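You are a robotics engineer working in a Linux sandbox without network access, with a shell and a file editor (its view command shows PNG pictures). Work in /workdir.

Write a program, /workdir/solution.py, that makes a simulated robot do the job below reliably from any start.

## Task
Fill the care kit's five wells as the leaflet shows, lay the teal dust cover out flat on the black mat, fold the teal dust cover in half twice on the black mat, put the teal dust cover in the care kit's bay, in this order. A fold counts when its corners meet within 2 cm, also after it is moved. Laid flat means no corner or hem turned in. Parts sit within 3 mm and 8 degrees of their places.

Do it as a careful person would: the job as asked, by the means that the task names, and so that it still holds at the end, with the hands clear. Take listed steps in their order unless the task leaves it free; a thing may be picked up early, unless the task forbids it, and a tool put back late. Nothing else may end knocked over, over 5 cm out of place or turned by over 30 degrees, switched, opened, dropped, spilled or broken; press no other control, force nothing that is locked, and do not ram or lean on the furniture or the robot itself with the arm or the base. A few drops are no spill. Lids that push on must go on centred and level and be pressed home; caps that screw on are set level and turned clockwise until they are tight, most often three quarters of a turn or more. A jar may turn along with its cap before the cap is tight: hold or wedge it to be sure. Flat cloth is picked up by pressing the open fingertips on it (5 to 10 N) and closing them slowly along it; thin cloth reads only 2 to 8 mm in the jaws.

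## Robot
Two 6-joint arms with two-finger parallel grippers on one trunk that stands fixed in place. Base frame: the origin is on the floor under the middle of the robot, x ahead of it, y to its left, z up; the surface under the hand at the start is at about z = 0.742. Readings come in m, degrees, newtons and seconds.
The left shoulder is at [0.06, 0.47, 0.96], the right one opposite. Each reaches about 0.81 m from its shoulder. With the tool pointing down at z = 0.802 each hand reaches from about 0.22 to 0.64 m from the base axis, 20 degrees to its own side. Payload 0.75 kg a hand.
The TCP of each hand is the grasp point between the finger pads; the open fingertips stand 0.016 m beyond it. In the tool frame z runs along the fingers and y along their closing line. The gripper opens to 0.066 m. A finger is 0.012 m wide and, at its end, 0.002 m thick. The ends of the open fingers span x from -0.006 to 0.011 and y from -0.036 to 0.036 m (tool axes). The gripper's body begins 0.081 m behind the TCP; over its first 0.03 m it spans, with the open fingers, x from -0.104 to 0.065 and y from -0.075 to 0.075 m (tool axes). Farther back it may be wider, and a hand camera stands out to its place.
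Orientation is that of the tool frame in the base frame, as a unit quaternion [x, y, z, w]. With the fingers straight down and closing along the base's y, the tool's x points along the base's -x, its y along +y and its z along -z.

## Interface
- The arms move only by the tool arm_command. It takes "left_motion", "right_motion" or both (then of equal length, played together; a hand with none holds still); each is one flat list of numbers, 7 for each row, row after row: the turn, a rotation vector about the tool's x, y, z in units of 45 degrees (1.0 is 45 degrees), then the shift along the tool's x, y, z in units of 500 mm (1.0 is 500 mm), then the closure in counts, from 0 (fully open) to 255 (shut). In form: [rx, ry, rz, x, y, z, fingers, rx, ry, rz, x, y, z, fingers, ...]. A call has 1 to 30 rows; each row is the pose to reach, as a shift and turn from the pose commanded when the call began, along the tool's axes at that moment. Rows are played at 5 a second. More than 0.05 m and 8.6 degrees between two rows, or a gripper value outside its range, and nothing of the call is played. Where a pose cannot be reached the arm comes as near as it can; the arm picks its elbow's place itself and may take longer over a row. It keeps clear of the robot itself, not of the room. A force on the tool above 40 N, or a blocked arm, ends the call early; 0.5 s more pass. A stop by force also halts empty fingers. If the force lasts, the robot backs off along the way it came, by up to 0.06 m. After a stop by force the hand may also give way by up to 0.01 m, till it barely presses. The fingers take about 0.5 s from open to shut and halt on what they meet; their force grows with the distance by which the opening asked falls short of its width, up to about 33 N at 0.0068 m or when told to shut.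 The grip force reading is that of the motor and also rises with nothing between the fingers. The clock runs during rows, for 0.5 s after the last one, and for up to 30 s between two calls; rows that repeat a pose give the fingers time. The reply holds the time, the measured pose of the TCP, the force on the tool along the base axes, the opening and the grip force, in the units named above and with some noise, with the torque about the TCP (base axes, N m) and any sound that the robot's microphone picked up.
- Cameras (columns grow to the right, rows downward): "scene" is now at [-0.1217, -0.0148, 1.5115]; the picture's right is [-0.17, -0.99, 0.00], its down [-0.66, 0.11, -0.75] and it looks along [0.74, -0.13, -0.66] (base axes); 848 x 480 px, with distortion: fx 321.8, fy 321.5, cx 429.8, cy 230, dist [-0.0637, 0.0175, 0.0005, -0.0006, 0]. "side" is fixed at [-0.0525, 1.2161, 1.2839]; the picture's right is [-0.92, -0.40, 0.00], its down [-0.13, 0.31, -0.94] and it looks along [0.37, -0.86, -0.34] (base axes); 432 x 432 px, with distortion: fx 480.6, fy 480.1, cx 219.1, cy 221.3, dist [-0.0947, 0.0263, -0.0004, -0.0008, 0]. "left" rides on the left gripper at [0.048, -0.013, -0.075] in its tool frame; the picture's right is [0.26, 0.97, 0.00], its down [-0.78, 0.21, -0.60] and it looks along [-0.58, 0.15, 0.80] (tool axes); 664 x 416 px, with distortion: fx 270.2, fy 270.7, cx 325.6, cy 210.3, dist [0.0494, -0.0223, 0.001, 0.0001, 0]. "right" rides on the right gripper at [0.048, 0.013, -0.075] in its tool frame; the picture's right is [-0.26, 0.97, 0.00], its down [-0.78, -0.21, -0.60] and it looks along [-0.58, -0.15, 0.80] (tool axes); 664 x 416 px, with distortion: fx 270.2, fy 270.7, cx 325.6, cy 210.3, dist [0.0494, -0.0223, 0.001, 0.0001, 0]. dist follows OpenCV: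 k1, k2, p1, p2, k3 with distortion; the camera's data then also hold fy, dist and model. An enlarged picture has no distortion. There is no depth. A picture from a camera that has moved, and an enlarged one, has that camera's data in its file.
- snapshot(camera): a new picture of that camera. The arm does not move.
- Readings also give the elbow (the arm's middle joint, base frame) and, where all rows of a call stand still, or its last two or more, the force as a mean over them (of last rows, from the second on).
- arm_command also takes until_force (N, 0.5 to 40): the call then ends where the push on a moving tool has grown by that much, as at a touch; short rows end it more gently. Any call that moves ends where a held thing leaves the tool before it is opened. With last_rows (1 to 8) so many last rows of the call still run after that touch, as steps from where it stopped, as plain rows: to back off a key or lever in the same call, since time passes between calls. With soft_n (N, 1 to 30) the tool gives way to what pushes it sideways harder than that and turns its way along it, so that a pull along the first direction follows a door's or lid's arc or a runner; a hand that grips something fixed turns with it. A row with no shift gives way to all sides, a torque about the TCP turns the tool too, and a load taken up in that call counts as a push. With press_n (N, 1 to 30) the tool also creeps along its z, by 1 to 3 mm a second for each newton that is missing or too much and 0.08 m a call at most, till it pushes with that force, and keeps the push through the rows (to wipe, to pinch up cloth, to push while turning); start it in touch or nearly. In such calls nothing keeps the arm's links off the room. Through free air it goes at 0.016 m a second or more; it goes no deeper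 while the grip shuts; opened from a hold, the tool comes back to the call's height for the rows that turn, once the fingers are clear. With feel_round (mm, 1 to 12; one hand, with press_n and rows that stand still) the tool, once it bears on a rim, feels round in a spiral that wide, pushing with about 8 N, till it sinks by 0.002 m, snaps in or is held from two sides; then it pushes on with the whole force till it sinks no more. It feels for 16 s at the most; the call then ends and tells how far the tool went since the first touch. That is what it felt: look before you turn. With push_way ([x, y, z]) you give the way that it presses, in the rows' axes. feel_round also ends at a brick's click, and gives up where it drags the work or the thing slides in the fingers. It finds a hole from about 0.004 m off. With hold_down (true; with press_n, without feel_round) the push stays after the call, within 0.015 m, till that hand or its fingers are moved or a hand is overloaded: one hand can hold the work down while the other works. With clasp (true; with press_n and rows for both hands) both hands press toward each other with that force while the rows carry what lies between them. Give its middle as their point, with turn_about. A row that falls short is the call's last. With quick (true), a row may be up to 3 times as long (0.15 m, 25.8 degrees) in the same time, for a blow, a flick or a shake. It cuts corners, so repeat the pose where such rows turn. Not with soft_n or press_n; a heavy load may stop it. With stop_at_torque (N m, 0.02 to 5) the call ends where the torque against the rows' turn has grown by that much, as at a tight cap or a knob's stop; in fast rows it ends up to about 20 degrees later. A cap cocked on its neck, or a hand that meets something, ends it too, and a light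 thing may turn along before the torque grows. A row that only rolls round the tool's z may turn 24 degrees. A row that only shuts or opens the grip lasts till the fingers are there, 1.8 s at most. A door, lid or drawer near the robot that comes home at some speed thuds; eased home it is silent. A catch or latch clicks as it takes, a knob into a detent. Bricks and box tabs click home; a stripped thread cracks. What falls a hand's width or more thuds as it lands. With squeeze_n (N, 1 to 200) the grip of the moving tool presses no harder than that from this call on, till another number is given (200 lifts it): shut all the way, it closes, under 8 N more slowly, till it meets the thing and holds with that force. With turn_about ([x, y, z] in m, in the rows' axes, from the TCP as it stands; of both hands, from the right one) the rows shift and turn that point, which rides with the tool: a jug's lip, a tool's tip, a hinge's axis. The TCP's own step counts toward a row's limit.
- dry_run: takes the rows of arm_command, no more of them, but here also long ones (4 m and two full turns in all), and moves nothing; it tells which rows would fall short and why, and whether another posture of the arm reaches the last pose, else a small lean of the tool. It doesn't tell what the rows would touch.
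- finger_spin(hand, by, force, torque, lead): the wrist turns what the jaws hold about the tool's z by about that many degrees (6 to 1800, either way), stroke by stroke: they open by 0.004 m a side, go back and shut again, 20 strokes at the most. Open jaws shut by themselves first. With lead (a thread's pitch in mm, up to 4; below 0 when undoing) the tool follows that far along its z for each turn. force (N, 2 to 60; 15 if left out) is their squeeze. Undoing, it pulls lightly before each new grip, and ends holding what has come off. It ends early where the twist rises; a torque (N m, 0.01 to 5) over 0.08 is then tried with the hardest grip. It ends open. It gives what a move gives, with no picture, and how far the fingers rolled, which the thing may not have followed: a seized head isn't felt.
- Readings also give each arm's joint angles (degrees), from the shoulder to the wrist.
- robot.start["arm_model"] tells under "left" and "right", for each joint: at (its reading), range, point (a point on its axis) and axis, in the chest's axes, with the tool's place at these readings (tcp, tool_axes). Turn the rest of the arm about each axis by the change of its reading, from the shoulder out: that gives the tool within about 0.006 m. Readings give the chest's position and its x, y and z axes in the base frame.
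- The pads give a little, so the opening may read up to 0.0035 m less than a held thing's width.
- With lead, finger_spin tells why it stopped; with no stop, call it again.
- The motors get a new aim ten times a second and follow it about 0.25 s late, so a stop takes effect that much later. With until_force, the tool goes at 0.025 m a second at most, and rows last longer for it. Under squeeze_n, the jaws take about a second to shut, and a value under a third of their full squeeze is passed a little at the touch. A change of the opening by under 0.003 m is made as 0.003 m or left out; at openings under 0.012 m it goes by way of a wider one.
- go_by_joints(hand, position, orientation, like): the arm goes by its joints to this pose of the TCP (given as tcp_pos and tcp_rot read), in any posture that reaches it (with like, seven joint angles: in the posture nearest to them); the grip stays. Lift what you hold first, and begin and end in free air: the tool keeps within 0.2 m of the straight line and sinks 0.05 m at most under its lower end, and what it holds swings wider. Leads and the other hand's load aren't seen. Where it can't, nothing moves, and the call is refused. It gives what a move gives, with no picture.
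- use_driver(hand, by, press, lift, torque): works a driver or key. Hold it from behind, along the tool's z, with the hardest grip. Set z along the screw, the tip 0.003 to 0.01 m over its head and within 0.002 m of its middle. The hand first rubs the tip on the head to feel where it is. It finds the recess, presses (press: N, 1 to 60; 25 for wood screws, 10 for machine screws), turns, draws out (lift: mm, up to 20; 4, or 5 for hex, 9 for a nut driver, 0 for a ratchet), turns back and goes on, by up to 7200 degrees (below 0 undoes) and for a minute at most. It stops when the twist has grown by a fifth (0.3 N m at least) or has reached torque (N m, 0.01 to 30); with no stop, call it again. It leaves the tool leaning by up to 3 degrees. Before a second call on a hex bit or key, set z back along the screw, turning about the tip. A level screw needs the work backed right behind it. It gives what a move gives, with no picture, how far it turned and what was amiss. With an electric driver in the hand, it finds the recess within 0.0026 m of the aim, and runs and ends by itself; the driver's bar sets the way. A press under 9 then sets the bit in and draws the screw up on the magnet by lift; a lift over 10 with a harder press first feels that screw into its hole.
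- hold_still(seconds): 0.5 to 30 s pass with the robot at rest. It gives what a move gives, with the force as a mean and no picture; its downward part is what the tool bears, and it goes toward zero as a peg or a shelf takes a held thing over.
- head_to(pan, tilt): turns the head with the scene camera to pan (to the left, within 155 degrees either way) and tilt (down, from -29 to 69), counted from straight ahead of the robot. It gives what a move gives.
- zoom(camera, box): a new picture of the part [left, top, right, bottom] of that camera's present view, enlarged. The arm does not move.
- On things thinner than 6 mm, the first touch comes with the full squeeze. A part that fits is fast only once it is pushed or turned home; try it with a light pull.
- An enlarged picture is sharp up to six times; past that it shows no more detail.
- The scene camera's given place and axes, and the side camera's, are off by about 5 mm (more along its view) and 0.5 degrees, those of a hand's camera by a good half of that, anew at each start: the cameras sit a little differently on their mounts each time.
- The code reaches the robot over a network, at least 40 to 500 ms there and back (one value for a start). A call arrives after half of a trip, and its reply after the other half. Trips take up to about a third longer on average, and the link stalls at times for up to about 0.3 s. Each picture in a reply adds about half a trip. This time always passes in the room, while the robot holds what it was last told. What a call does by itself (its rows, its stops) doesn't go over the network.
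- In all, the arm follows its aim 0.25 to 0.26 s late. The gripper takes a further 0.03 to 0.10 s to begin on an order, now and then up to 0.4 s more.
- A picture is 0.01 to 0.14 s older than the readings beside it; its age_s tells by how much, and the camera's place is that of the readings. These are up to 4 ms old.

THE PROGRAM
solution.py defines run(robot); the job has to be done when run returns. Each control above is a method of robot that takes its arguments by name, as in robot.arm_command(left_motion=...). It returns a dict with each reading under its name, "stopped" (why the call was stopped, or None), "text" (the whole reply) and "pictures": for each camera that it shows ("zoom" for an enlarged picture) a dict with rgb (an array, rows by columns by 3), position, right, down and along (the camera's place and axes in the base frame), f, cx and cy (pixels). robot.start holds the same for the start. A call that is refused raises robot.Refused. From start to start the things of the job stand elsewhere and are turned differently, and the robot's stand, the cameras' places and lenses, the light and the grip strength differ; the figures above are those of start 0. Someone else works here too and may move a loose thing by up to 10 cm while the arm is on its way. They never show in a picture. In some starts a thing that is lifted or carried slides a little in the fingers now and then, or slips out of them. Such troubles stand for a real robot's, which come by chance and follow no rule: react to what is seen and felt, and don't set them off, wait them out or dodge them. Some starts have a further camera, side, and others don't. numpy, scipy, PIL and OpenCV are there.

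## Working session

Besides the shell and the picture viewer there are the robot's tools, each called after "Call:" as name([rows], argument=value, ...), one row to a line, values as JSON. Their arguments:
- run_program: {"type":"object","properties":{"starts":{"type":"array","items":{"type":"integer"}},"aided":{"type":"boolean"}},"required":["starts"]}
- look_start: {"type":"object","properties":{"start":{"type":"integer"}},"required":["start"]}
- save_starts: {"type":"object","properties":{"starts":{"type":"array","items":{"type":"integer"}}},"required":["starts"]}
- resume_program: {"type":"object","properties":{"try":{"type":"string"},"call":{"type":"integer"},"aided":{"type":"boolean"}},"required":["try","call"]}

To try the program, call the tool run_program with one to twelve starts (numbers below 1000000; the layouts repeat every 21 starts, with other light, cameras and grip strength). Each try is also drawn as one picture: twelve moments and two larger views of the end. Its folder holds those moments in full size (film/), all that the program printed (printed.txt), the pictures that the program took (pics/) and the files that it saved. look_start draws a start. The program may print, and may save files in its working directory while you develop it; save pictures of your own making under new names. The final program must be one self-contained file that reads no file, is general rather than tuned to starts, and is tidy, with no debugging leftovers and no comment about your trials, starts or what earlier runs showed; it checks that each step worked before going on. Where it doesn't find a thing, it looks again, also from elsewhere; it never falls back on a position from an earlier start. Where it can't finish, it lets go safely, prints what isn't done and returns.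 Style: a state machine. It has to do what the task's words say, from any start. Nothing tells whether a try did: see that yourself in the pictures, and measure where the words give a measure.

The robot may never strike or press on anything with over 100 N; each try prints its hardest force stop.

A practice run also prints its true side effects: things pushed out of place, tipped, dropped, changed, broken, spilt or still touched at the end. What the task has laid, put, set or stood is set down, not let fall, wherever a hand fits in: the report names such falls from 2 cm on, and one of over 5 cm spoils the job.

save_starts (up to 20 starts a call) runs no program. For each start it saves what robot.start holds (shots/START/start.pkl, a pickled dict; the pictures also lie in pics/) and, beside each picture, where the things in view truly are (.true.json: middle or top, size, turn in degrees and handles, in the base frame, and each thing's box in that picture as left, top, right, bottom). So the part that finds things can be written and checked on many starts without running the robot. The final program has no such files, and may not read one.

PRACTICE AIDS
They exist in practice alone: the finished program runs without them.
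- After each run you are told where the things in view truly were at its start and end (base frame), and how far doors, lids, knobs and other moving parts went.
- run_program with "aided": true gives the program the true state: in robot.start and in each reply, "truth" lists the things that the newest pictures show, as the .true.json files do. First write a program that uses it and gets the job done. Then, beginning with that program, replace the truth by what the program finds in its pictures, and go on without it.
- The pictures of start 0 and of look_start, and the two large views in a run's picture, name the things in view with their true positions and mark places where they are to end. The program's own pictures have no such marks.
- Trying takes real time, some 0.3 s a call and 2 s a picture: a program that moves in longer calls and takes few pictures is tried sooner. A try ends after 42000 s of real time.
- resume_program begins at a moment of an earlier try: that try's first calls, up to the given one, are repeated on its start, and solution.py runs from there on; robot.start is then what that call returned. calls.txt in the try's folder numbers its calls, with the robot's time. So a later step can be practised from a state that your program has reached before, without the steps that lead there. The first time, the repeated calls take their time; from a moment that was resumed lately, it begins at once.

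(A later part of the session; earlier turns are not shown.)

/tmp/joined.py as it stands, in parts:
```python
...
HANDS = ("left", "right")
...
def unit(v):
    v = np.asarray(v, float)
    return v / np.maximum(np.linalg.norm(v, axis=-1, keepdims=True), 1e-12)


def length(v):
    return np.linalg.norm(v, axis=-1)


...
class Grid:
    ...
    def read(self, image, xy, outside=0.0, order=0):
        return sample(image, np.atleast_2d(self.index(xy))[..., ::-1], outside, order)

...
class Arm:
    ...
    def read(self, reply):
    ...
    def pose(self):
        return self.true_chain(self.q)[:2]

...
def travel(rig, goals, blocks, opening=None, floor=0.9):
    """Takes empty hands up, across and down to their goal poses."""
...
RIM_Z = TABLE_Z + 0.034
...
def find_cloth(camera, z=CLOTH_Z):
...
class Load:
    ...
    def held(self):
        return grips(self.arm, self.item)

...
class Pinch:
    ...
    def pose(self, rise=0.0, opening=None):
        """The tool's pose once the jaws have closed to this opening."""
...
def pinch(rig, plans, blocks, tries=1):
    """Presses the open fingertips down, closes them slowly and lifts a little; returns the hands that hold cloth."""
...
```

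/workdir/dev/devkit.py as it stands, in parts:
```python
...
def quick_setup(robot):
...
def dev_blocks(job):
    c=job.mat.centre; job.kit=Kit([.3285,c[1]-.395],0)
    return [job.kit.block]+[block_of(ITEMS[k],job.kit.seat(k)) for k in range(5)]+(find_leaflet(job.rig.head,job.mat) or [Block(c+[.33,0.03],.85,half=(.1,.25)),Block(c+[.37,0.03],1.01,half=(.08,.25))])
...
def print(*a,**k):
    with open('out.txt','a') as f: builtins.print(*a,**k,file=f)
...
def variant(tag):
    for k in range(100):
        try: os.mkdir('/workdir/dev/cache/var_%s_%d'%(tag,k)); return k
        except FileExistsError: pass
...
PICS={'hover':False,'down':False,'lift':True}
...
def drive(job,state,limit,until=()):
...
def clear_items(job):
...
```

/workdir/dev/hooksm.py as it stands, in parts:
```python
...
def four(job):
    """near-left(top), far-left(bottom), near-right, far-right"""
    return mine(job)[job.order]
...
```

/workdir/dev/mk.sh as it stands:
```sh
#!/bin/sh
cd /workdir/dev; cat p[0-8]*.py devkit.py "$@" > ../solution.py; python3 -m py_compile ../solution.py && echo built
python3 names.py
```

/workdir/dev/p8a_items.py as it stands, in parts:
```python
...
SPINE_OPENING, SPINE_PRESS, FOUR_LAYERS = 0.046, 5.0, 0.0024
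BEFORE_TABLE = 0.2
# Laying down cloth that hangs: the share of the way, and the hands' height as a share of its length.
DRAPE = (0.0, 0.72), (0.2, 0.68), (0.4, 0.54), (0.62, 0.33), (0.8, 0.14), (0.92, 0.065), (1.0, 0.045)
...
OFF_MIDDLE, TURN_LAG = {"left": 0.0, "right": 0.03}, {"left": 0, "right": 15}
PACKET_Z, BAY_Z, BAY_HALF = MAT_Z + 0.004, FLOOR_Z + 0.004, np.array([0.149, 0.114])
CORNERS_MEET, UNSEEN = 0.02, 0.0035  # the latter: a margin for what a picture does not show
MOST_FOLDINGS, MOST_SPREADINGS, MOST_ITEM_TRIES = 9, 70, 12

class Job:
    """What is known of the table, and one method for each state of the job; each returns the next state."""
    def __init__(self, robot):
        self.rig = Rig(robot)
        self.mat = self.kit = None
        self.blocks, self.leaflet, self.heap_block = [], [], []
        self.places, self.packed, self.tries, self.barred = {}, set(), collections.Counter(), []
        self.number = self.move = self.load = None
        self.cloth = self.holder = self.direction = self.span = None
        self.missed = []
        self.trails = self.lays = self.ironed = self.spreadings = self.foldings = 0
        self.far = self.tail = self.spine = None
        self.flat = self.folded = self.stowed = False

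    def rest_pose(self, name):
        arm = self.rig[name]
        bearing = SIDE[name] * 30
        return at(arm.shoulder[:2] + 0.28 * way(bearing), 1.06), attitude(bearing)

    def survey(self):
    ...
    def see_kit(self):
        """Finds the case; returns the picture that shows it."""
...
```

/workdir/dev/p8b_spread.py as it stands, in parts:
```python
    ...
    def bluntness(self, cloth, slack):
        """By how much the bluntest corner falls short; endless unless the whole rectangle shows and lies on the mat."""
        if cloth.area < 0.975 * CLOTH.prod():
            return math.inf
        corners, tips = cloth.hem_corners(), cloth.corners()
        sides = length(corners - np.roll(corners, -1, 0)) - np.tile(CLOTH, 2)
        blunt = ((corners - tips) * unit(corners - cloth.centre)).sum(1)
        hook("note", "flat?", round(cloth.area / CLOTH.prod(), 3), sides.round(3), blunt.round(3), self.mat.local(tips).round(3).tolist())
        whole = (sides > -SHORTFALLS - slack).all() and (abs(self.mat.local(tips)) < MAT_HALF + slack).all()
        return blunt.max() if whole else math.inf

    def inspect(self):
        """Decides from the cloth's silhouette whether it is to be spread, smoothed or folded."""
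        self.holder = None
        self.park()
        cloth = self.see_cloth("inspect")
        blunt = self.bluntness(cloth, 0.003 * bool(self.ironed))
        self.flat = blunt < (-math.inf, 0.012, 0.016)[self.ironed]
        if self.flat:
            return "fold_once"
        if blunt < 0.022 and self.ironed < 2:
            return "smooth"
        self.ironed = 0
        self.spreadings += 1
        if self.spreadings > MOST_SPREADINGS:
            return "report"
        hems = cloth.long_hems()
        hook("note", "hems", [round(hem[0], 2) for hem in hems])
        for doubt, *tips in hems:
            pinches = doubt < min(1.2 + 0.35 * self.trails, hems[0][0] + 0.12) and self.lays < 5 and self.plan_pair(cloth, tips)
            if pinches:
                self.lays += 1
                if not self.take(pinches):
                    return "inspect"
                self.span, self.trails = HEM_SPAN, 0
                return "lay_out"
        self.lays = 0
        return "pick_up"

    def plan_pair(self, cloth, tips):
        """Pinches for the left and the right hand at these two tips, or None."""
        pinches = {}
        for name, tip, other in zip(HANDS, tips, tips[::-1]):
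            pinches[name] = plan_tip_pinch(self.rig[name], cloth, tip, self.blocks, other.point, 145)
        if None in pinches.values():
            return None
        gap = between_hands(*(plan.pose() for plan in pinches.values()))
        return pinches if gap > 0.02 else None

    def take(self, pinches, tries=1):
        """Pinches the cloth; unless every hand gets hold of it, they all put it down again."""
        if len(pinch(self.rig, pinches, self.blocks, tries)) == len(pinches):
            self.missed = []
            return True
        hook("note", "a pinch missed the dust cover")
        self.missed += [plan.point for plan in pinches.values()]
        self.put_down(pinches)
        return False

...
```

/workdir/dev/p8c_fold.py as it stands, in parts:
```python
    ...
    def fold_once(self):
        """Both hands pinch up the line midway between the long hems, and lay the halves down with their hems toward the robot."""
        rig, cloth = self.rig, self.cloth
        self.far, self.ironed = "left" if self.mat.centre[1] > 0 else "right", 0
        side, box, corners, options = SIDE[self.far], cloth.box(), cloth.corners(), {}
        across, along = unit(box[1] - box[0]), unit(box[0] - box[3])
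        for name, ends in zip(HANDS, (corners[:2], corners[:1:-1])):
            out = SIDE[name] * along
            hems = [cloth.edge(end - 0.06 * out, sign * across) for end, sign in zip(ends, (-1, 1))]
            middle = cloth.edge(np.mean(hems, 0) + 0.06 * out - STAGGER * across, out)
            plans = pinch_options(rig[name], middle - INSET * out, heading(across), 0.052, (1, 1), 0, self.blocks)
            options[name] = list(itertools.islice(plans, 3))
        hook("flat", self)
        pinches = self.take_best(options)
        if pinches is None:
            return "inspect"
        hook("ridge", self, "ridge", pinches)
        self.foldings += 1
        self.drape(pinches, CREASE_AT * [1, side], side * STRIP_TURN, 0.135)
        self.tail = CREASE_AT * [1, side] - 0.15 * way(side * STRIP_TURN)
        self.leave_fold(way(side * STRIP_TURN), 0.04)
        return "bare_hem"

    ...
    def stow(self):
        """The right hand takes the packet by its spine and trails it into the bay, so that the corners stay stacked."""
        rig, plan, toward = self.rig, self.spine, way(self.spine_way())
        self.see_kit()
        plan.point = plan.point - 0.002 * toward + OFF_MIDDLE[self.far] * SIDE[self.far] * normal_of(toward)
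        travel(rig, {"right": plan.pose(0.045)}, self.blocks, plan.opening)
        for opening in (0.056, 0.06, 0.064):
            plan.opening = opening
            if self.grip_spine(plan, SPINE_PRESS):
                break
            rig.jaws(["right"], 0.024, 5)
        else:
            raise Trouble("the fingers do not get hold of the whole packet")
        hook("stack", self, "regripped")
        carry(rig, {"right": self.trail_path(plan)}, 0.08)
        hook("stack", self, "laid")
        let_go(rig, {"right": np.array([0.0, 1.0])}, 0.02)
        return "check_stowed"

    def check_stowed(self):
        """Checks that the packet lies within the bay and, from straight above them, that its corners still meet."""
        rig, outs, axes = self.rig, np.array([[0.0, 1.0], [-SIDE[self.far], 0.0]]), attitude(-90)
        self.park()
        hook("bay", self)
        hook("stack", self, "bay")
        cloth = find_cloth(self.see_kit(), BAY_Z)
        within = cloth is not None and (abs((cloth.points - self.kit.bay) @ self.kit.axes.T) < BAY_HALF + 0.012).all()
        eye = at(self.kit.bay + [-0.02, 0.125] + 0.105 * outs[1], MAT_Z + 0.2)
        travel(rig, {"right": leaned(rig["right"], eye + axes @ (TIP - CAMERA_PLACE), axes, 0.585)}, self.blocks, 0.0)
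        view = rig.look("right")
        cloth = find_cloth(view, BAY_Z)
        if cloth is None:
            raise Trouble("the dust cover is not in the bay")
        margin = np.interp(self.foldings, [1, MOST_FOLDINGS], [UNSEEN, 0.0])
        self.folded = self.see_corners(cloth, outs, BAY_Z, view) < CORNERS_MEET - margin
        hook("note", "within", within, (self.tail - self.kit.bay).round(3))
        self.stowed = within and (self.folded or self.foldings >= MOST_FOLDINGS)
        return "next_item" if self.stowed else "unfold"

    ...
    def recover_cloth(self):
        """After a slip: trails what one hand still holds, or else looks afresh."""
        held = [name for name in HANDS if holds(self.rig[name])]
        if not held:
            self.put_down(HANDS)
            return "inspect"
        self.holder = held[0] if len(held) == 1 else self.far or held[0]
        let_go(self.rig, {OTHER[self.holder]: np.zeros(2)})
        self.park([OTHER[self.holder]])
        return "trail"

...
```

```bash
cd /workdir/dev && cat p7_stroke.py; python3 - <<'E'
import sys,glob,re,numpy as np
R=[]
for d in [d for r in (134,136,137,138) for d in glob.glob('/workdir/runs/%s_*/out.txt'%r)]:
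    prev=None; sm=0
    for l in open(d):
        m=re.match(r'SEE inspect \d+ open (\S+) top \S+ (\[\[.*?\]\])',l)
        if m:
            C=np.array(eval(m[2])); C=C[[int(np.argmax(C[:,:2]@v)) for v in ((-1,1),(1,1),(-1,-1),(1,-1))]]
            if sm: R.append((sm,((prev[:,2]-.742)*1e3).round(),((C[:,2]-.742)*1e3).round()))
            prev=C
        m=re.match(r'== STATE (\w+)',l)
        if m and m[1]!='inspect': sm=sm+1 if m[1]=='smooth' else 0
for k,n in enumerate(('NL','FL','NR','FR')):
    print(n,' '.join('%d>%d%s'%(a[k],b[k],'*'*(s-1)) for s,a,b in sorted(R,key=lambda r:r[1][k])))
E
```

```text
class Stroke:
    """One finger pins the layers down, by bite inside a corner, while the other sweeps along the way out to its tip."""

    def __init__(self, arm, corner, out, bite, layers, steepest, still, tilt):
        self.arm, self.corner, self.out, self.bite = arm, corner, out, bite
        self.steepest, self.still, self.tilt = math.radians(steepest), still, tilt
        self.pin, self.pile = corner - bite * out, min(LAYER * layers, 0.007)
        self.azimuth, self.widest = heading(out) + 90 * still, min(bite + 0.011, 0.062)

    def pose(self, opening, sweeping=0.0, rise=0.0):
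        """The pose at this opening, with the sweeping finger so high above the mat, or as near to that as it comes."""
        bank = float(np.clip(math.atan2(self.pile - sweeping, max(opening, 0.004)), -self.steepest, self.steepest))
        height = self.pile - opening * math.sin(bank) / 2 + 0.002 * abs(math.sin(bank))
        height += 0.005 * abs(math.sin(math.radians(self.tilt))) + rise
        return tip_pose(at(self.pin + self.out * opening * math.cos(bank) / 2, MAT_Z + height),
                        attitude(self.azimuth, self.tilt, self.still * math.degrees(bank)))


def plan_stroke(rig, name, corner, out, bite, layers, blocks, onward=None):
    """The best stroke for this hand at the corner; onward gives the poses that it must then be able to go through."""
    arm, options, bank = rig[name], [], min(6 * layers, 24)
    for off, share, still, tilt in itertools.product(range(-32, 33, 8), (1, 0.75, 0.5), (1, -1), range(-48, 49, 4)):
        stroke = Stroke(arm, corner, way(heading(out) + off), bite, layers, share * bank, still, tilt)
        swing = wrap(stroke.azimuth - arm.bearing(corner))
        if abs(swing) < 165 and arm.stretch(*stroke.pose(0.0)) < 0.588:
            poses = [stroke.pose(opening) for opening in (stroke.widest, 0.015, 0.0)]
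            stretch = max(arm.stretch(*pose) for pose in poses)
            cost = (off / 14) ** 2 + 4 * (1 - share) + (tilt / 25) ** 2 + (swing / 80) ** 2 + 80 * max(stretch - 0.57, 0)
            options += [(cost, stroke, poses)] * bool(stretch < 0.588)
    for bend, (_, stroke, poses) in itertools.product((0.5, 0.3), sorted(options, key=lambda option: option[0])):
        if any(hand_gap(pose, opening, blocks) < 0.004 or deck_gap(pose) < 0.02
               for pose, opening in zip(poses, (stroke.widest, 0.015, 0.0))):
            continue
        postures = [arm.posture(*pose) for pose in poses]
        if all(q is not None and abs(q[5]) < 2.88 and q[4] > bend and forearm_gap(arm, q, blocks) > 0.01 for q in postures):
            try:
                if onward is not None:
                    rig.trace({name: onward(stroke)}, 0.2, 60, {name: postures[-1]})
                return stroke
            except Trouble:
                continue
    raise Trouble(f"the {name} hand cannot work at the corner at {np.round(corner, 3)}")


def play_strokes(rig, strokes, keys):
    """Takes the hands through keys of (rows to get there, share of the widest opening, the sweeping finger's
    height over the pinning one or None for on the mat, height of both, force)."""
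    tracks, shares = {}, []
    for name, stroke in strokes.items():
        arm, postures = rig[name], [rig[name].q]
        marks = np.array([(share, 0.0 if over is None else stroke.pile + over, *rest) for _, share, over, *rest in keys])
        steps = np.vstack([np.linspace(a, b, key[0] + 1)[1:] for a, b, key in zip(marks, marks[1:], keys[1:])])
        for share, sweeping, rise, _ in steps:
            q = arm.solve(*stroke.pose(share * stroke.widest, sweeping, rise), postures[-1])
            postures.append(postures[-1] if q is None else q)
        tracks[name], shares = rig.aims(name, postures), steps[:, 0]
        for row, q, (share, _, _, force) in zip(tracks[name], postures[1:], steps):
            pos, _, points, ways = arm.chain(q)
            row[:6] -= force * Arm.jacobian(pos, points, ways)[2] / STIFFNESS
            row[6] = counts(share * stroke.widest)
    done = 0
    while done < len(shares) and not rig.send({name: track[done:] for name, track in tracks.items()}):
        reached = np.mean([rig[name].opening / stroke.widest for name, stroke in strokes.items()])
        done = max(done + 3, int(np.argmin(abs(shares - reached))))


def iron(rig, strokes, blocks):
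    """Pins the cloth with shut fingers and opens them, so that one strokes the corner out flat."""
    travel(rig, {name: stroke.pose(0.0, stroke.pile, 0.04) for name, stroke in strokes.items()}, blocks, 0.0, 0.8)
    play_strokes(rig, strokes, [(0, 0, 0, 0.04, 0), (5, 0, 0, 0, 0), (1, 0, 0, 0, PRESS)])
    play_strokes(rig, strokes, [(0, 0, 0, 0, PRESS), (3, 0.3, 0.003, 0, PRESS), (7, 1, 0.003, 0, PRESS)])
    rig.move({name: [stroke.pose(stroke.widest, stroke.pile, 0.045)] for name, stroke in strokes.items()}, 0.08)
    hook("stroke", rig, strokes, "ironed")
NL 1>1 1>1 1>1 1>1 1>1 1>1 1>1 1>1 1>1 1>1 1>1 1>1 1>1 1>1 1>1 1>1 1>1 1>1 1>2 1>1 1>1 1>1 1>1 1>1 1>1 1>1 1>1 2>3 2>2 2>2 3>3 3>4 3>2 3>3 3>3 3>3 4>5 4>4 5>7 5>5 5>5 5>2* 6>6 6>3 6>6 7>8 8>6* 8>10 9>12 11>11 13>11 13>11 17>13 20>18 21>18 27>17
FL 1>1 1>1 1>1 1>1 1>1 2>2 2>3 2>1 3>1 3>1 4>3 4>5* 4>1 4>4 5>4 5>1 6>3 6>4 7>1 7>4 8>9 9>1 9>6 10>9 10>7 11>4 11>7 12>12 12>6 12>13 13>13* 13>5 13>1 13>2 14>10 14>3 15>13 16>10 16>11 17>15 18>16 19>14 19>18 20>16 21>13 22>16 22>13 23>16 24>20 24>3 25>7 25>2 25>21 26>7 27>10 30>13
NR 1>1 1>1 1>1 1>1 1>1 1>1 1>1 1>1 1>1 1>1 1>1 1>1 1>1 1>1 1>1 1>1 1>1 1>1 1>1 1>1 1>1 1>1 1>1 1>1 1>1 1>1 1>1 1>1 1>1 1>1 1>1 1>2 2>2 2>1 2>2 2>2 3>3 3>1 3>3 3>3* 3>2 4>4 4>3 4>5 5>5 5>5 7>6 7>8 9>10 11>11 14>12 14>13 17>12 18>18* 21>13 23>18
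FR 1>1 1>1 1>1 1>1 1>1 1>1 1>2 2>3 2>1 3>3 5>4 5>4 6>6 6>4 7>2 7>8 7>5 7>6 8>7* 10>6 12>7 12>6 12>9 12>11 12>10 13>8 13>6 13>7 13>10 13>8 14>5 14>12 14>7 14>6 14>8 14>8 15>8 16>11 16>8 16>6 17>13 17>15 17>17 18>14 18>16* 18>6 18>13 19>18 20>9 20>17 21>2 21>14 22>15 23>14 26>15 26>6
```

```bash
cd /workdir/dev && python3 - <<'E'
import glob,re,numpy as np
R=[]
for d in [d for r in (134,136,137,138) for d in glob.glob('/workdir/runs/%s_*/out.txt'%r)]:
    for l in open(d):
        m=re.match(r'SEE inspect \d+ open (\S+) top \S+ (\[\[.*?\]\])',l)
        if m: C=np.array(eval(m[2])); C=C[[int(np.argmax(C[:,:2]@v)) for v in ((-1,1),(-1,-1))]]
        m=re.match(r' +flat\? \S+ \[(.*?)\] \[(.*?)\]',l)
        if m:
            b=np.array(m[2].split(),float)*1e3
            R+=[(0,b[0],(C[0,2]-.742)*1e3),(1,b[3],(C[1,2]-.742)*1e3)]
R=np.array(R)
for k in (0,1):
  for lo,hi in ((-20,-3),(-3,0),(0,3.5),(3.5,4.5),(4.5,5.5),(5.5,6.5),(6.5,8.5),(8.5,99)):
    s=(R[:,0]==k)&(R[:,1]>=lo)&(R[:,1]<hi); print(k,lo,hi,s.sum(),(R[s,2]>=8).sum())
E
```

```text
0 -20 -3 0 0
0 -3 0 2 0
0 0 3.5 88 2
0 3.5 4.5 13 3
0 4.5 5.5 9 2
0 5.5 6.5 6 4
0 6.5 8.5 4 4
0 8.5 99 16 11
1 -20 -3 0 0
1 -3 0 0 0
1 0 3.5 100 3
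1 3.5 4.5 11 1
1 4.5 5.5 5 2
1 5.5 6.5 5 3
1 6.5 8.5 5 3
1 8.5 99 12 11
```

```bash
cd /workdir/dev && python3 - <<'E'
def sub(f,a,b):
    s=open(f).read(); assert s.count(a)==1,(f,a,s.count(a)); open(f,'w').write(s.replace(a,b))
sub('p8b_spread.py','''        """By how much the bluntest corner falls short; endless unless the whole rectangle shows and lies on the mat."""
''','''        """By how much the bluntest corner falls short; endless unless the whole rectangle shows and lies on the mat.

        A curl in the corner that the folds bring to the top is worth laying the cloth once more.
        """
''')
sub('p8b_spread.py','''        return blunt.max() if whole else math.inf
''','''        curled = blunt[0 if self.far == "left" else 3] > 0.005 and not self.ironed and self.lays < 4
        return blunt.max() if whole and not curled else math.inf
''')
sub('p8c_fold.py','''        self.far, self.ironed = "left" if self.mat.centre[1] > 0 else "right", 0
''','''        self.ironed = 0
''')
sub('p8a_items.py','''        self.far = self.tail = self.spine = None
        self.flat = self.folded = self.stowed = False
''','''        self.tail = self.spine = None
        self.flat = self.folded = self.stowed = False

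    @property
    def far(self):
        """The hand on the mat's side of the robot; it takes the far, closed edge of the first fold."""
        return "left" if self.mat.centre[1] > 0 else "right"
''')
sub('p8c_fold.py','else self.far or held[0]','else self.far')
sub('p8c_fold.py','cloth = find_cloth(self.see_kit(), BAY_Z)','cloth = find_cloth(self.see_kit(), RIM_Z)')
sub('p8c_fold.py','''        travel(rig, {"right": plan.pose(0.045)}, self.blocks, plan.opening)
''','''        plan.still *= SPINE_STILL[self.far] / abs(plan.still)
        travel(rig, {"right": plan.pose(0.045)}, self.blocks, plan.opening)
''')
sub('p8a_items.py','''BEFORE_TABLE = 0.2
''','''SPINE_STILL = {"left": 1.2, "right": 1.0}  # over 1 where the arm, stretched far, lags behind the closing jaws
BEFORE_TABLE = 0.2
''')
sub('p8a_items.py','0.02, 0.0035  #','0.02, 0.002  #')
sub('p8a_items.py','= 9, 70, 12','= 14, 120, 12')
sub('p8b_spread.py','''        """Pinches for the left and the right hand at these two tips, or None."""
        pinches = {}
        for name, tip, other in zip(HANDS, tips, tips[::-1]):
''','''        """Pinches for the left and the right hand at these two tips, or None.

        A tip that stands up seems to lie farther out than it does, so after a miss it is taken farther in.
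        """
        pinches = {}
        for name, tip, other in zip(HANDS, tips, tips[::-1]):
            misses = sum(length(point - tip.point) < 0.06 for point in self.missed)
            tip = tip._replace(point=tip.point + 0.013 * min(misses, 3) * unit(tip.inward + unit(self.rig.head.pos[:2] - tip.point)))
''')
sub('p8b_spread.py','''        if len(pinch(self.rig, pinches, self.blocks, tries)) == len(pinches):
''','''        held = pinch(self.rig, pinches, self.blocks, tries)
        if len(held) == len(pinches):
''')
sub('p8b_spread.py','''[plan.point for plan in pinches.values()]
        self.put_down''','''[plan.point for name, plan in pinches.items() if name not in held]
        self.put_down''')
E
grep -n "\.far *=\|\.far,.*=" mock47.py mock52.py devkit.py hooksm.py | cut -c1-120
cat > exp67.py <<'E'
_cf=Job.check_fold
def cf(job):
    _cf(job); C=four(job); return 'stow' if length(C[:,None]-C[None]).max()<.035 else 'end'
Job.check_fold=cf
def run(robot):
    global JOB
    spy,job,rig=quick_setup(robot); JOB=job; PICS.clear()
    job.blocks=dev_blocks(job); job.leaflet=job.blocks[6:]; clear_items(job)
    if job.mat.centre[1]>0: v=SPINE_STILL['left']=(1.2,1.45)[variant('e67')%2]
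    else:
        v=OFF_MIDDLE['right'],TURN_LAG['right'],w=((.015,25,-15),(.018,15,-22))[variant('e67r')%2]; Job.spine_way=lambda s:w
    print('F VARIANT',v)
    drive(job,'inspect',450,('unfold','next_item'))
E
python3 mock52.py "[0,3,8]" "Job.see_corners=lambda *a:0; Job.check_stowed=lambda s:None" | grep -v "^\[" | grep "stow\|TROU\|Err"; ./mk.sh hooksm.py exp67.py
```

```text
   stow t154 g20 b100 l str 0.408 q5 1.55 ln 0 r str 0.579 q5 0.30 ln 35
   check_stowed t154 g123 b100 l str 0.408 q5 1.55 ln 0 r str 0.450 q5 0.99 ln 20
   stow t165 g0 b100 l str 0.410 q5 1.55 ln 0 r str 0.580 q5 0.47 ln 40
   check_stowed t165 g99 b100 l str 0.410 q5 1.55 ln 0 r str 0.447 q5 1.10 ln 20
   stow t155 g20 b100 l str 0.408 q5 1.55 ln 0 r str 0.579 q5 0.30 ln 35
   check_stowed t155 g123 b100 l str 0.408 q5 1.55 ln 0 r str 0.449 q5 0.99 ln 20
built
undefined []
```

Call:
run_program(starts=[0,6,8,9,13,15,17,3,4,10,11,16], aided=true)

```text
start 0: the program ran to its end; ended at 421 s after 183 calls; force stops 0; side effects: none; picture: runs/139_start0/film.png
truly, at the start (base frame, m): small grease tub middle [0.309, 0.429, 0.764], turned 64.0 degrees; oil dropper bottle middle [0.455, 0.404, 0.789], turned -153.0 degrees; spare tap tube middle [0.472, 0.466, 0.784], turned -106.0 degrees; push grease gun middle [0.605, 0.455, 0.789], turned 47.0 degrees; fuse vial middle [0.557, 0.459, 0.768], turned -100.0 degrees; teal dust cover middle [0.506, 0.051, 0.767], its own corners [[0.529, 0.1, 0.743], [0.612, 0.043, 0.744], [0.464, 0.088, 0.779], [0.361, 0.024, 0.743]], 18% lying open; black mat top [0.48, 0.12, 0.742], turned -90.0 degrees; care kit's bay top [0.515, -0.275, 0.744], turned -90.0 degrees; care kit case middle [0.482, -0.275, 0.757],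 turned -90.0 degrees
truly, at the end (base frame, m): small grease tub middle [0.329, 0.593, 0.764], turned 64.0 degrees; oil dropper bottle middle [0.455, 0.582, 0.789], turned -147.0 degrees; spare tap tube middle [0.496, 0.624, 0.751], turned -11.0 degrees; push grease gun middle [0.6, 0.624, 0.754], turned 12.0 degrees; fuse vial middle [0.561, 0.543, 0.748], turned 170.0 degrees; teal dust cover middle [0.498, -0.303, 0.75], its own corners [[0.414, -0.214, 0.746], [0.414, -0.209, 0.748], [0.408, -0.21, 0.75], [0.409, -0.216, 0.752]], 24% lying open; black mat top [0.48, 0.12, 0.742], turned -90.0 degrees; care kit's bay top [0.516, -0.278, 0.744], turned -90.0 degrees; care kit case middle [0.483, -0.277, 0.757], turned -90.0 degrees

start 6: the program ran to its end; ended at 332 s after 124 calls; force stops 0; side effects: none; picture: runs/139_start6/film.png
truly, at the start (base frame, m): small grease tub middle [0.476, 0.448, 0.764], turned -158.0 degrees; oil dropper bottle middle [0.375, 0.445, 0.789], turned -63.0 degrees; spare tap tube middle [0.349, 0.532, 0.784], turned -112.0 degrees; push grease gun middle [0.523, 0.556, 0.789], turned 86.0 degrees; fuse vial middle [0.319, 0.467, 0.768], turned -177.0 degrees; teal dust cover middle [0.497, 0.111, 0.766], its own corners [[0.535, 0.154, 0.743], [0.608, 0.08, 0.745], [0.532, 0.127, 0.809], [0.351, 0.154, 0.743]], 18% lying open; black mat top [0.48, 0.12, 0.742], turned -90.0 degrees; care kit's bay top [0.515, -0.275, 0.744], turned -90.0 degrees; care kit case middle [0.482, -0.275, 0.757], turned -90.0 degrees
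truly, at the end (base frame, m): small grease tub middle [0.48, 0.596, 0.764], turned -163.0 degrees; oil dropper bottle middle [0.378, 0.573, 0.789], turned -87.0 degrees; spare tap tube middle [0.337, 0.585, 0.751], turned 172.0 degrees; push grease gun middle [0.523, 0.556, 0.789], turned 86.0 degrees; fuse vial middle [0.318, 0.515, 0.748], turned 179.0 degrees; teal dust cover middle [0.417, 0.091, 0.746], its own corners [[0.401, -0.132, 0.75], [0.412, -0.137, 0.751], [0.286, 0.279, 0.743], [0.316, 0.294, 0.743]], 50% lying open; black mat top [0.48, 0.12, 0.742], turned -90.0 degrees; care kit's bay top [0.515, -0.275, 0.744], turned -90.0 degrees

start 8: the program ran to its end; ended at 429 s after 177 calls; force stops 0; side effects: none; picture: runs/139_start8/film.png
truly, at the start (base frame, m): small grease tub middle [0.52, 0.424, 0.764], turned 115.0 degrees; oil dropper bottle middle [0.527, 0.607, 0.789], turned 139.0 degrees; spare tap tube middle [0.408, 0.506, 0.784], turned -101.0 degrees; push grease gun middle [0.63, 0.427, 0.789], turned -6.0 degrees; fuse vial middle [0.553, 0.512, 0.768], turned 47.0 degrees; teal dust cover middle [0.485, 0.129, 0.768], its own corners [[0.519, 0.183, 0.743], [0.6, 0.113, 0.743], [0.461, 0.187, 0.775], [0.324, 0.165, 0.743]], 23% lying open; black mat top [0.48, 0.12, 0.742], turned -90.0 degrees; care kit's bay top [0.515, -0.275, 0.744], turned -90.0 degrees; care kit case middle [0.482, -0.275, 0.757], turned -90.0 degrees
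truly, at the end (base frame, m): small grease tub middle [0.517, 0.596, 0.764], turned 108.0 degrees; oil dropper bottle middle [0.532, 0.634, 0.789], turned 129.0 degrees; spare tap tube middle [0.477, 0.68, 0.751], turned 49.0 degrees; push grease gun middle [0.618, 0.622, 0.753], turned 10.0 degrees; fuse vial middle [0.577, 0.614, 0.748], turned -114.0 degrees; teal dust cover middle [0.526, -0.29, 0.749], its own corners [[0.46, -0.183, 0.745], [0.463, -0.178, 0.746], [0.454, -0.179, 0.747], [0.446, -0.2, 0.748]], 26% lying open; black mat top [0.48, 0.12, 0.742], turned -90.0 degrees; care kit's bay top [0.516, -0.277, 0.744], turned -90.0 degrees; care kit case middle [0.483, -0.277, 0.757], turned -90.0 degrees

start 9: the program ran to its end; ended at 404 s after 165 calls; force stops 0; side effects: none; picture: runs/139_start9/film.png
truly, at the start (base frame, m): small grease tub middle [0.562, 0.521, 0.764], turned -133.0 degrees; oil dropper bottle middle [0.638, 0.433, 0.789], turned -114.0 degrees; spare tap tube middle [0.364, 0.471, 0.784], turned -114.0 degrees; push grease gun middle [0.297, 0.509, 0.789], turned -42.0 degrees; fuse vial middle [0.58, 0.452, 0.768], turned -174.0 degrees; teal dust cover middle [0.523, 0.168, 0.766], its own corners [[0.565, 0.214, 0.743], [0.634, 0.138, 0.743], [0.53, 0.21, 0.81], [0.359, 0.206, 0.743]], 21% lying open; black mat top [0.48, 0.12, 0.742], turned -90.0 degrees; care kit's bay top [0.515, -0.275, 0.744], turned -90.0 degrees; care kit case middle [0.482, -0.275, 0.757], turned -90.0 degrees
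truly, at the end (base frame, m): small grease tub middle [0.565, 0.598, 0.764], turned -134.0 degrees; oil dropper bottle middle [0.641, 0.58, 0.789], turned -124.0 degrees; spare tap tube middle [0.335, 0.57, 0.751], turned 153.0 degrees; push grease gun middle [0.31, 0.6, 0.754], turned -16.0 degrees; fuse vial middle [0.591, 0.49, 0.748], turned 174.0 degrees; teal dust cover middle [0.508, -0.291, 0.749], its own corners [[0.425, -0.193, 0.745], [0.425, -0.191, 0.747], [0.43, -0.189, 0.751], [0.425, -0.206, 0.75]], 24% lying open; black mat top [0.48, 0.12, 0.742], turned -90.0 degrees; care kit's bay top [0.515, -0.278, 0.744], turned -90.0 degrees; care kit case middle [0.482, -0.278, 0.757], turned -90.0 degrees

start 13: the program ran to its end; ended at 378 s after 158 calls; force stops 0; side effects: kit cover on the floor; picture: runs/139_start13/film.png
truly, at the start (base frame, m): small grease tub middle [0.448, 0.451, 0.764], turned -99.0 degrees; oil dropper bottle middle [0.595, 0.437, 0.789], turned -134.0 degrees; spare tap tube middle [0.376, 0.465, 0.784], turned -88.0 degrees; push grease gun middle [0.296, 0.527, 0.789], turned -120.0 degrees; fuse vial middle [0.546, 0.397, 0.768], turned -160.0 degrees; teal dust cover middle [0.494, 0.182, 0.765], its own corners [[0.528, 0.222, 0.743], [0.587, 0.145, 0.747], [0.503, 0.224, 0.805], [0.339, 0.209, 0.743]], 19% lying open; black mat top [0.48, 0.12, 0.742], turned -90.0 degrees; care kit's bay top [0.515, -0.275, 0.744], turned -90.0 degrees; care kit case middle [0.482, -0.275, 0.757], turned -90.0 degrees
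truly, at the end (base frame, m): small grease tub middle [0.446, 0.592, 0.764], turned -95.0 degrees; oil dropper bottle middle [0.592, 0.577, 0.789], turned -142.0 degrees; spare tap tube middle [0.39, 0.607, 0.751], turned -50.0 degrees; push grease gun middle [0.274, 0.64, 0.754], turned -22.0 degrees; fuse vial middle [0.547, 0.477, 0.748], turned 179.0 degrees; teal dust cover middle [0.284, -0.046, 0.027], its own corners [[0.267, -0.091, 0.001], [0.256, -0.116, 0.001], [0.183, -0.115, 0.051], [0.223, -0.084, 0.021]], 18% lying open; black mat top [0.48, 0.12, 0.742], turned -90.0 degrees; care kit's bay top [0.515, -0.275, 0.744], turned -90.0 degrees; care kit case middle [0.482, -0.275, 0.757], turned -90.0 degrees

start 15: the program ran to its end; ended at 471 s after 162 calls; force stops 0; side effects: kit cover is still touched; picture: runs/139_start15/film.png
truly, at the start (base frame, m): small grease tub middle [0.478, 0.512, 0.764], turned -47.0 degrees; oil dropper bottle middle [0.58, 0.491, 0.789], turned 86.0 degrees; spare tap tube middle [0.395, 0.416, 0.784], turned -75.0 degrees; push grease gun middle [0.324, 0.458, 0.789], turned -50.0 degrees; fuse vial middle [0.472, 0.428, 0.768], turned 49.0 degrees; teal dust cover middle [0.471, 0.042, 0.766], its own corners [[0.495, 0.092, 0.743], [0.583, 0.058, 0.743], [0.425, 0.012, 0.779], [0.32, -0.015, 0.743]], 20% lying open; black mat top [0.48, 0.12, 0.742], turned -90.0 degrees; care kit's bay top [0.515, -0.275, 0.744], turned -90.0 degrees; care kit case middle [0.482, -0.275, 0.757], turned -90.0 degrees
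truly, at the end (base frame, m): small grease tub middle [0.477, 0.596, 0.764], turned -52.0 degrees; oil dropper bottle middle [0.575, 0.582, 0.789], turned 103.0 degrees; spare tap tube middle [0.391, 0.606, 0.75], turned 2.0 degrees; push grease gun middle [0.317, 0.621, 0.754], turned 6.0 degrees; fuse vial middle [0.479, 0.477, 0.748], turned -8.0 degrees; teal dust cover middle [0.498, 0.122, 0.753], its own corners [[0.311, 0.283, 0.778], [0.552, 0.329, 0.746], [0.528, -0.075, 0.799], [0.536, 0.069, 0.798]], 49% lying open; black mat top [0.48, 0.12, 0.742], turned -90.0 degrees; care kit's bay top [0.515, -0.275, 0.744], turned -90.0 degrees; care kit case middle [0.482, -0.275, 0.757], turned -90.0 degrees; care kit leaflet middle [0.833, 0.217, 0.873], turned -88.0 degrees

start 17: the program ran to its end; ended at 514 s after 229 calls; force stops 0; side effects: none; picture: runs/139_start17/film.png
truly, at the start (base frame, m): small grease tub middle [0.457, 0.537, 0.764], turned 55.0 degrees; oil dropper bottle middle [0.636, 0.515, 0.789], turned -22.0 degrees; spare tap tube middle [0.375, 0.553, 0.784], turned -77.0 degrees; push grease gun middle [0.407, 0.44, 0.789], turned 129.0 degrees; fuse vial middle [0.334, 0.512, 0.768], turned 132.0 degrees; teal dust cover middle [0.469, 0.068, 0.769], its own corners [[0.484, 0.126, 0.743], [0.574, 0.066, 0.743], [0.429, 0.102, 0.761], [0.309, 0.032, 0.743]], 20% lying open; black mat top [0.48, 0.12, 0.742], turned -90.0 degrees; care kit's bay top [0.515, -0.275, 0.744], turned -90.0 degrees; care kit case middle [0.482, -0.275, 0.757], turned -90.0 degrees
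truly, at the end (base frame, m): small grease tub middle [0.457, 0.597, 0.764], turned 64.0 degrees; oil dropper bottle middle [0.633, 0.578, 0.789], turned -13.0 degrees; spare tap tube middle [0.335, 0.588, 0.751], turned -158.0 degrees; push grease gun middle [0.418, 0.617, 0.753], turned -177.0 degrees; fuse vial middle [0.31, 0.554, 0.748], turned -2.0 degrees; teal dust cover middle [0.504, -0.299, 0.749], its own corners [[0.426, -0.198, 0.745], [0.427, -0.195, 0.746], [0.424, -0.195, 0.747], [0.424, -0.217, 0.757]], 24% lying open; black mat top [0.48, 0.12, 0.742], turned -90.0 degrees; care kit's bay top [0.516, -0.278, 0.744], turned -90.0 degrees; care kit case middle [0.483, -0.278, 0.757], turned -90.0 degrees

start 3: the program ran to its end; ended at 409 s after 175 calls; force stops 0; side effects: none; picture: runs/139_start3/film.png
truly, at the start (base frame, m): small grease tub middle [0.44, 0.466, 0.764], turned 74.0 degrees; oil dropper bottle middle [0.327, 0.223, 0.789], turned 61.0 degrees; spare tap tube middle [0.359, 0.294, 0.784], turned -77.0 degrees; push grease gun middle [0.532, 0.251, 0.789], turned 36.0 degrees; fuse vial middle [0.407, 0.275, 0.768], turned -98.0 degrees; teal dust cover middle [0.46, -0.152, 0.767], its own corners [[0.502, -0.112, 0.743], [0.579, -0.156, 0.743], [0.43, -0.1, 0.767], [0.304, -0.143, 0.743]], 20% lying open; black mat top [0.48, -0.08, 0.742], turned -90.0 degrees; care kit's bay top [0.515, -0.475, 0.744], turned -90.0 degrees
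truly, at the end (base frame, m): small grease tub middle [0.44, 0.466, 0.764], turned 74.0 degrees; oil dropper bottle middle [0.329, 0.373, 0.789], turned 49.0 degrees; spare tap tube middle [0.357, 0.412, 0.75], turned 0.0 degrees; push grease gun middle [0.54, 0.417, 0.754], turned -8.0 degrees; fuse vial middle [0.409, 0.34, 0.748], turned 179.0 degrees; teal dust cover middle [0.407, -0.078, 0.746], its own corners [[0.385, 0.127, 0.751], [0.388, 0.138, 0.743], [0.276, -0.242, 0.743], [0.318, -0.26, 0.743]], 48% lying open; black mat top [0.48, -0.08, 0.742], turned -90.0 degrees; care kit's bay top [0.515, -0.475, 0.744], turned -90.0 degrees; care kit leaflet middle [0.795, 0.004, 0.873], turned -91.0 degrees; care kit case middle [0.482, -0.475, 0.757], turned -90.0 degrees

start 4: the program ran to its end; ended at 543 s after 214 calls; force stops 1, the hardest at 51 N; side effects: kit taps on the floor; picture: runs/139_start4/film.png
truly, at the start (base frame, m): small grease tub middle [0.618, 0.352, 0.764], turned -72.0 degrees; oil dropper bottle middle [0.356, 0.219, 0.789], turned 28.0 degrees; spare tap tube middle [0.398, 0.281, 0.784], turned -112.0 degrees; push grease gun middle [0.501, 0.252, 0.789], turned -107.0 degrees; fuse vial middle [0.628, 0.201, 0.768], turned 5.0 degrees; teal dust cover middle [0.516, -0.122, 0.766], its own corners [[0.553, -0.078, 0.743], [0.619, -0.152, 0.745], [0.474, -0.091, 0.777], [0.375, -0.097, 0.743]], 18% lying open; black mat top [0.48, -0.08, 0.742], turned -90.0 degrees; care kit's bay top [0.515, -0.475, 0.744], turned -90.0 degrees
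truly, at the end (base frame, m): small grease tub middle [0.616, 0.392, 0.764], turned -72.0 degrees; oil dropper bottle middle [0.359, 0.373, 0.789], turned 24.0 degrees; spare tap tube middle [0.395, 0.601, 0.011], turned 119.0 degrees; push grease gun middle [0.547, 0.223, 0.753], turned -109.0 degrees; fuse vial middle [0.631, 0.23, 0.748], turned -6.0 degrees; teal dust cover middle [0.502, -0.495, 0.749], its own corners [[0.574, -0.385, 0.745], [0.567, -0.38, 0.747], [0.566, -0.38, 0.755], [0.561, -0.406, 0.751]], 25% lying open; black mat top [0.48, -0.08, 0.742], turned -90.0 degrees; care kit's bay top [0.516, -0.478, 0.744], turned -90.0 degrees; care kit case middle [0.483, -0.478, 0.757], turned -90.0 degrees; care kit leaflet middle [0.805, -0.076, 0.873], turned -93.0 degrees

start 10: the program ran to its end; ended at 472 s after 203 calls; force stops 0; side effects: none; picture: runs/139_start10/film.png
truly, at the start (base frame, m): small grease tub middle [0.395, 0.421, 0.764], turned -59.0 degrees; oil dropper bottle middle [0.548, 0.208, 0.789], turned -84.0 degrees; spare tap tube middle [0.321, 0.266, 0.784], turned -54.0 degrees; push grease gun middle [0.402, 0.249, 0.789], turned 126.0 degrees; fuse vial middle [0.3, 0.203, 0.768], turned -14.0 degrees; teal dust cover middle [0.534, -0.094, 0.767], its own corners [[0.539, -0.053, 0.748], [0.649, -0.088, 0.743], [0.49, -0.056, 0.779], [0.368, -0.116, 0.743]], 20% lying open; black mat top [0.48, -0.08, 0.742], turned -90.0 degrees; care kit's bay top [0.515, -0.475, 0.744], turned -90.0 degrees; care kit case middle [0.482, -0.475, 0.757], turned -90.0 degrees
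truly, at the end (base frame, m): small grease tub middle [0.395, 0.424, 0.764], turned -58.0 degrees; oil dropper bottle middle [0.553, 0.376, 0.789], turned -94.0 degrees; spare tap tube middle [0.33, 0.411, 0.751], turned 143.0 degrees; push grease gun middle [0.446, 0.396, 0.754], turned 142.0 degrees; fuse vial middle [0.299, 0.282, 0.748], turned -7.0 degrees; teal dust cover middle [0.49, -0.496, 0.749], its own corners [[0.552, -0.382, 0.75], [0.558, -0.39, 0.751], [0.544, -0.383, 0.754], [0.543, -0.38, 0.751]], 25% lying open; black mat top [0.48, -0.08, 0.742], turned -90.0 degrees; care kit's bay top [0.516, -0.477, 0.744], turned -90.0 degrees; care kit case middle [0.483, -0.477, 0.757], turned -90.0 degrees

start 11: the program ran to its end; ended at 471 s after 181 calls; force stops 0; side effects: kit cover is still touched; picture: runs/139_start11/film.png
truly, at the start (base frame, m): small grease tub middle [0.707, 0.328, 0.764], turned -119.0 degrees; oil dropper bottle middle [0.485, 0.231, 0.789], turned -80.0 degrees; spare tap tube middle [0.289, 0.318, 0.784], turned -93.0 degrees; push grease gun middle [0.511, 0.304, 0.789], turned 8.0 degrees; fuse vial middle [0.359, 0.369, 0.768], turned -63.0 degrees; teal dust cover middle [0.508, -0.102, 0.765], its own corners [[0.541, -0.051, 0.743], [0.619, -0.117, 0.745], [0.497, -0.064, 0.794], [0.35, -0.084, 0.743]], 20% lying open; black mat top [0.48, -0.08, 0.742], turned -90.0 degrees; care kit's bay top [0.515, -0.475, 0.744], turned -90.0 degrees
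truly, at the end (base frame, m): small grease tub middle [0.711, 0.346, 0.764], turned -131.0 degrees; oil dropper bottle middle [0.484, 0.372, 0.789], turned -79.0 degrees; spare tap tube middle [0.312, 0.377, 0.751], turned -27.0 degrees; push grease gun middle [0.516, 0.418, 0.754], turned -2.0 degrees; fuse vial middle [0.359, 0.369, 0.768], turned -63.0 degrees; teal dust cover middle [0.475, -0.062, 0.753], its own corners [[0.298, 0.072, 0.743], [0.552, 0.187, 0.778], [0.38, -0.188, 0.777], [0.473, -0.281, 0.755]], 57% lying open; black mat top [0.48, -0.08, 0.742], turned -90.0 degrees; care kit's bay top [0.515, -0.475, 0.744], turned -90.0 degrees; care kit case middle [0.482, -0.475, 0.757], turned -90.0 degrees; care kit leaflet middle [0.869, -0.044, 0.873], turned -94.0 degrees

start 16: the program ran to its end; ended at 420 s after 180 calls; force stops 0; side effects: none; picture: runs/139_start16/film.png
truly, at the start (base frame, m): small grease tub middle [0.4, 0.208, 0.764], turned 76.0 degrees; oil dropper bottle middle [0.547, 0.224, 0.789], turned -18.0 degrees; spare tap tube middle [0.307, 0.225, 0.784], turned -81.0 degrees; push grease gun middle [0.285, 0.3, 0.789], turned 111.0 degrees; fuse vial middle [0.569, 0.323, 0.768], turned -88.0 degrees; teal dust cover middle [0.501, -0.098, 0.766], its own corners [[0.502, -0.043, 0.743], [0.598, -0.072, 0.749], [0.442, -0.102, 0.78], [0.358, -0.174, 0.743]], 20% lying open; black mat top [0.48, -0.08, 0.742], turned -90.0 degrees; care kit's bay top [0.515, -0.475, 0.744], turned -90.0 degrees
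truly, at the end (base frame, m): small grease tub middle [0.395, 0.393, 0.764], turned 95.0 degrees; oil dropper bottle middle [0.545, 0.372, 0.789], turned -2.0 degrees; spare tap tube middle [0.576, 0.459, 0.751], turned -171.0 degrees; push grease gun middle [0.308, 0.396, 0.754], turned 174.0 degrees; fuse vial middle [0.612, 0.391, 0.748], turned 173.0 degrees; teal dust cover middle [0.493, -0.497, 0.75], its own corners [[0.553, -0.381, 0.745], [0.549, -0.379, 0.755], [0.541, -0.378, 0.752], [0.545, -0.402, 0.754]], 25% lying open; black mat top [0.48, -0.08, 0.742], turned -90.0 degrees; care kit's bay top [0.516, -0.477, 0.744], turned -90.0 degrees; care kit case middle [0.483, -0.477, 0.757], turned -90.0 degrees
```

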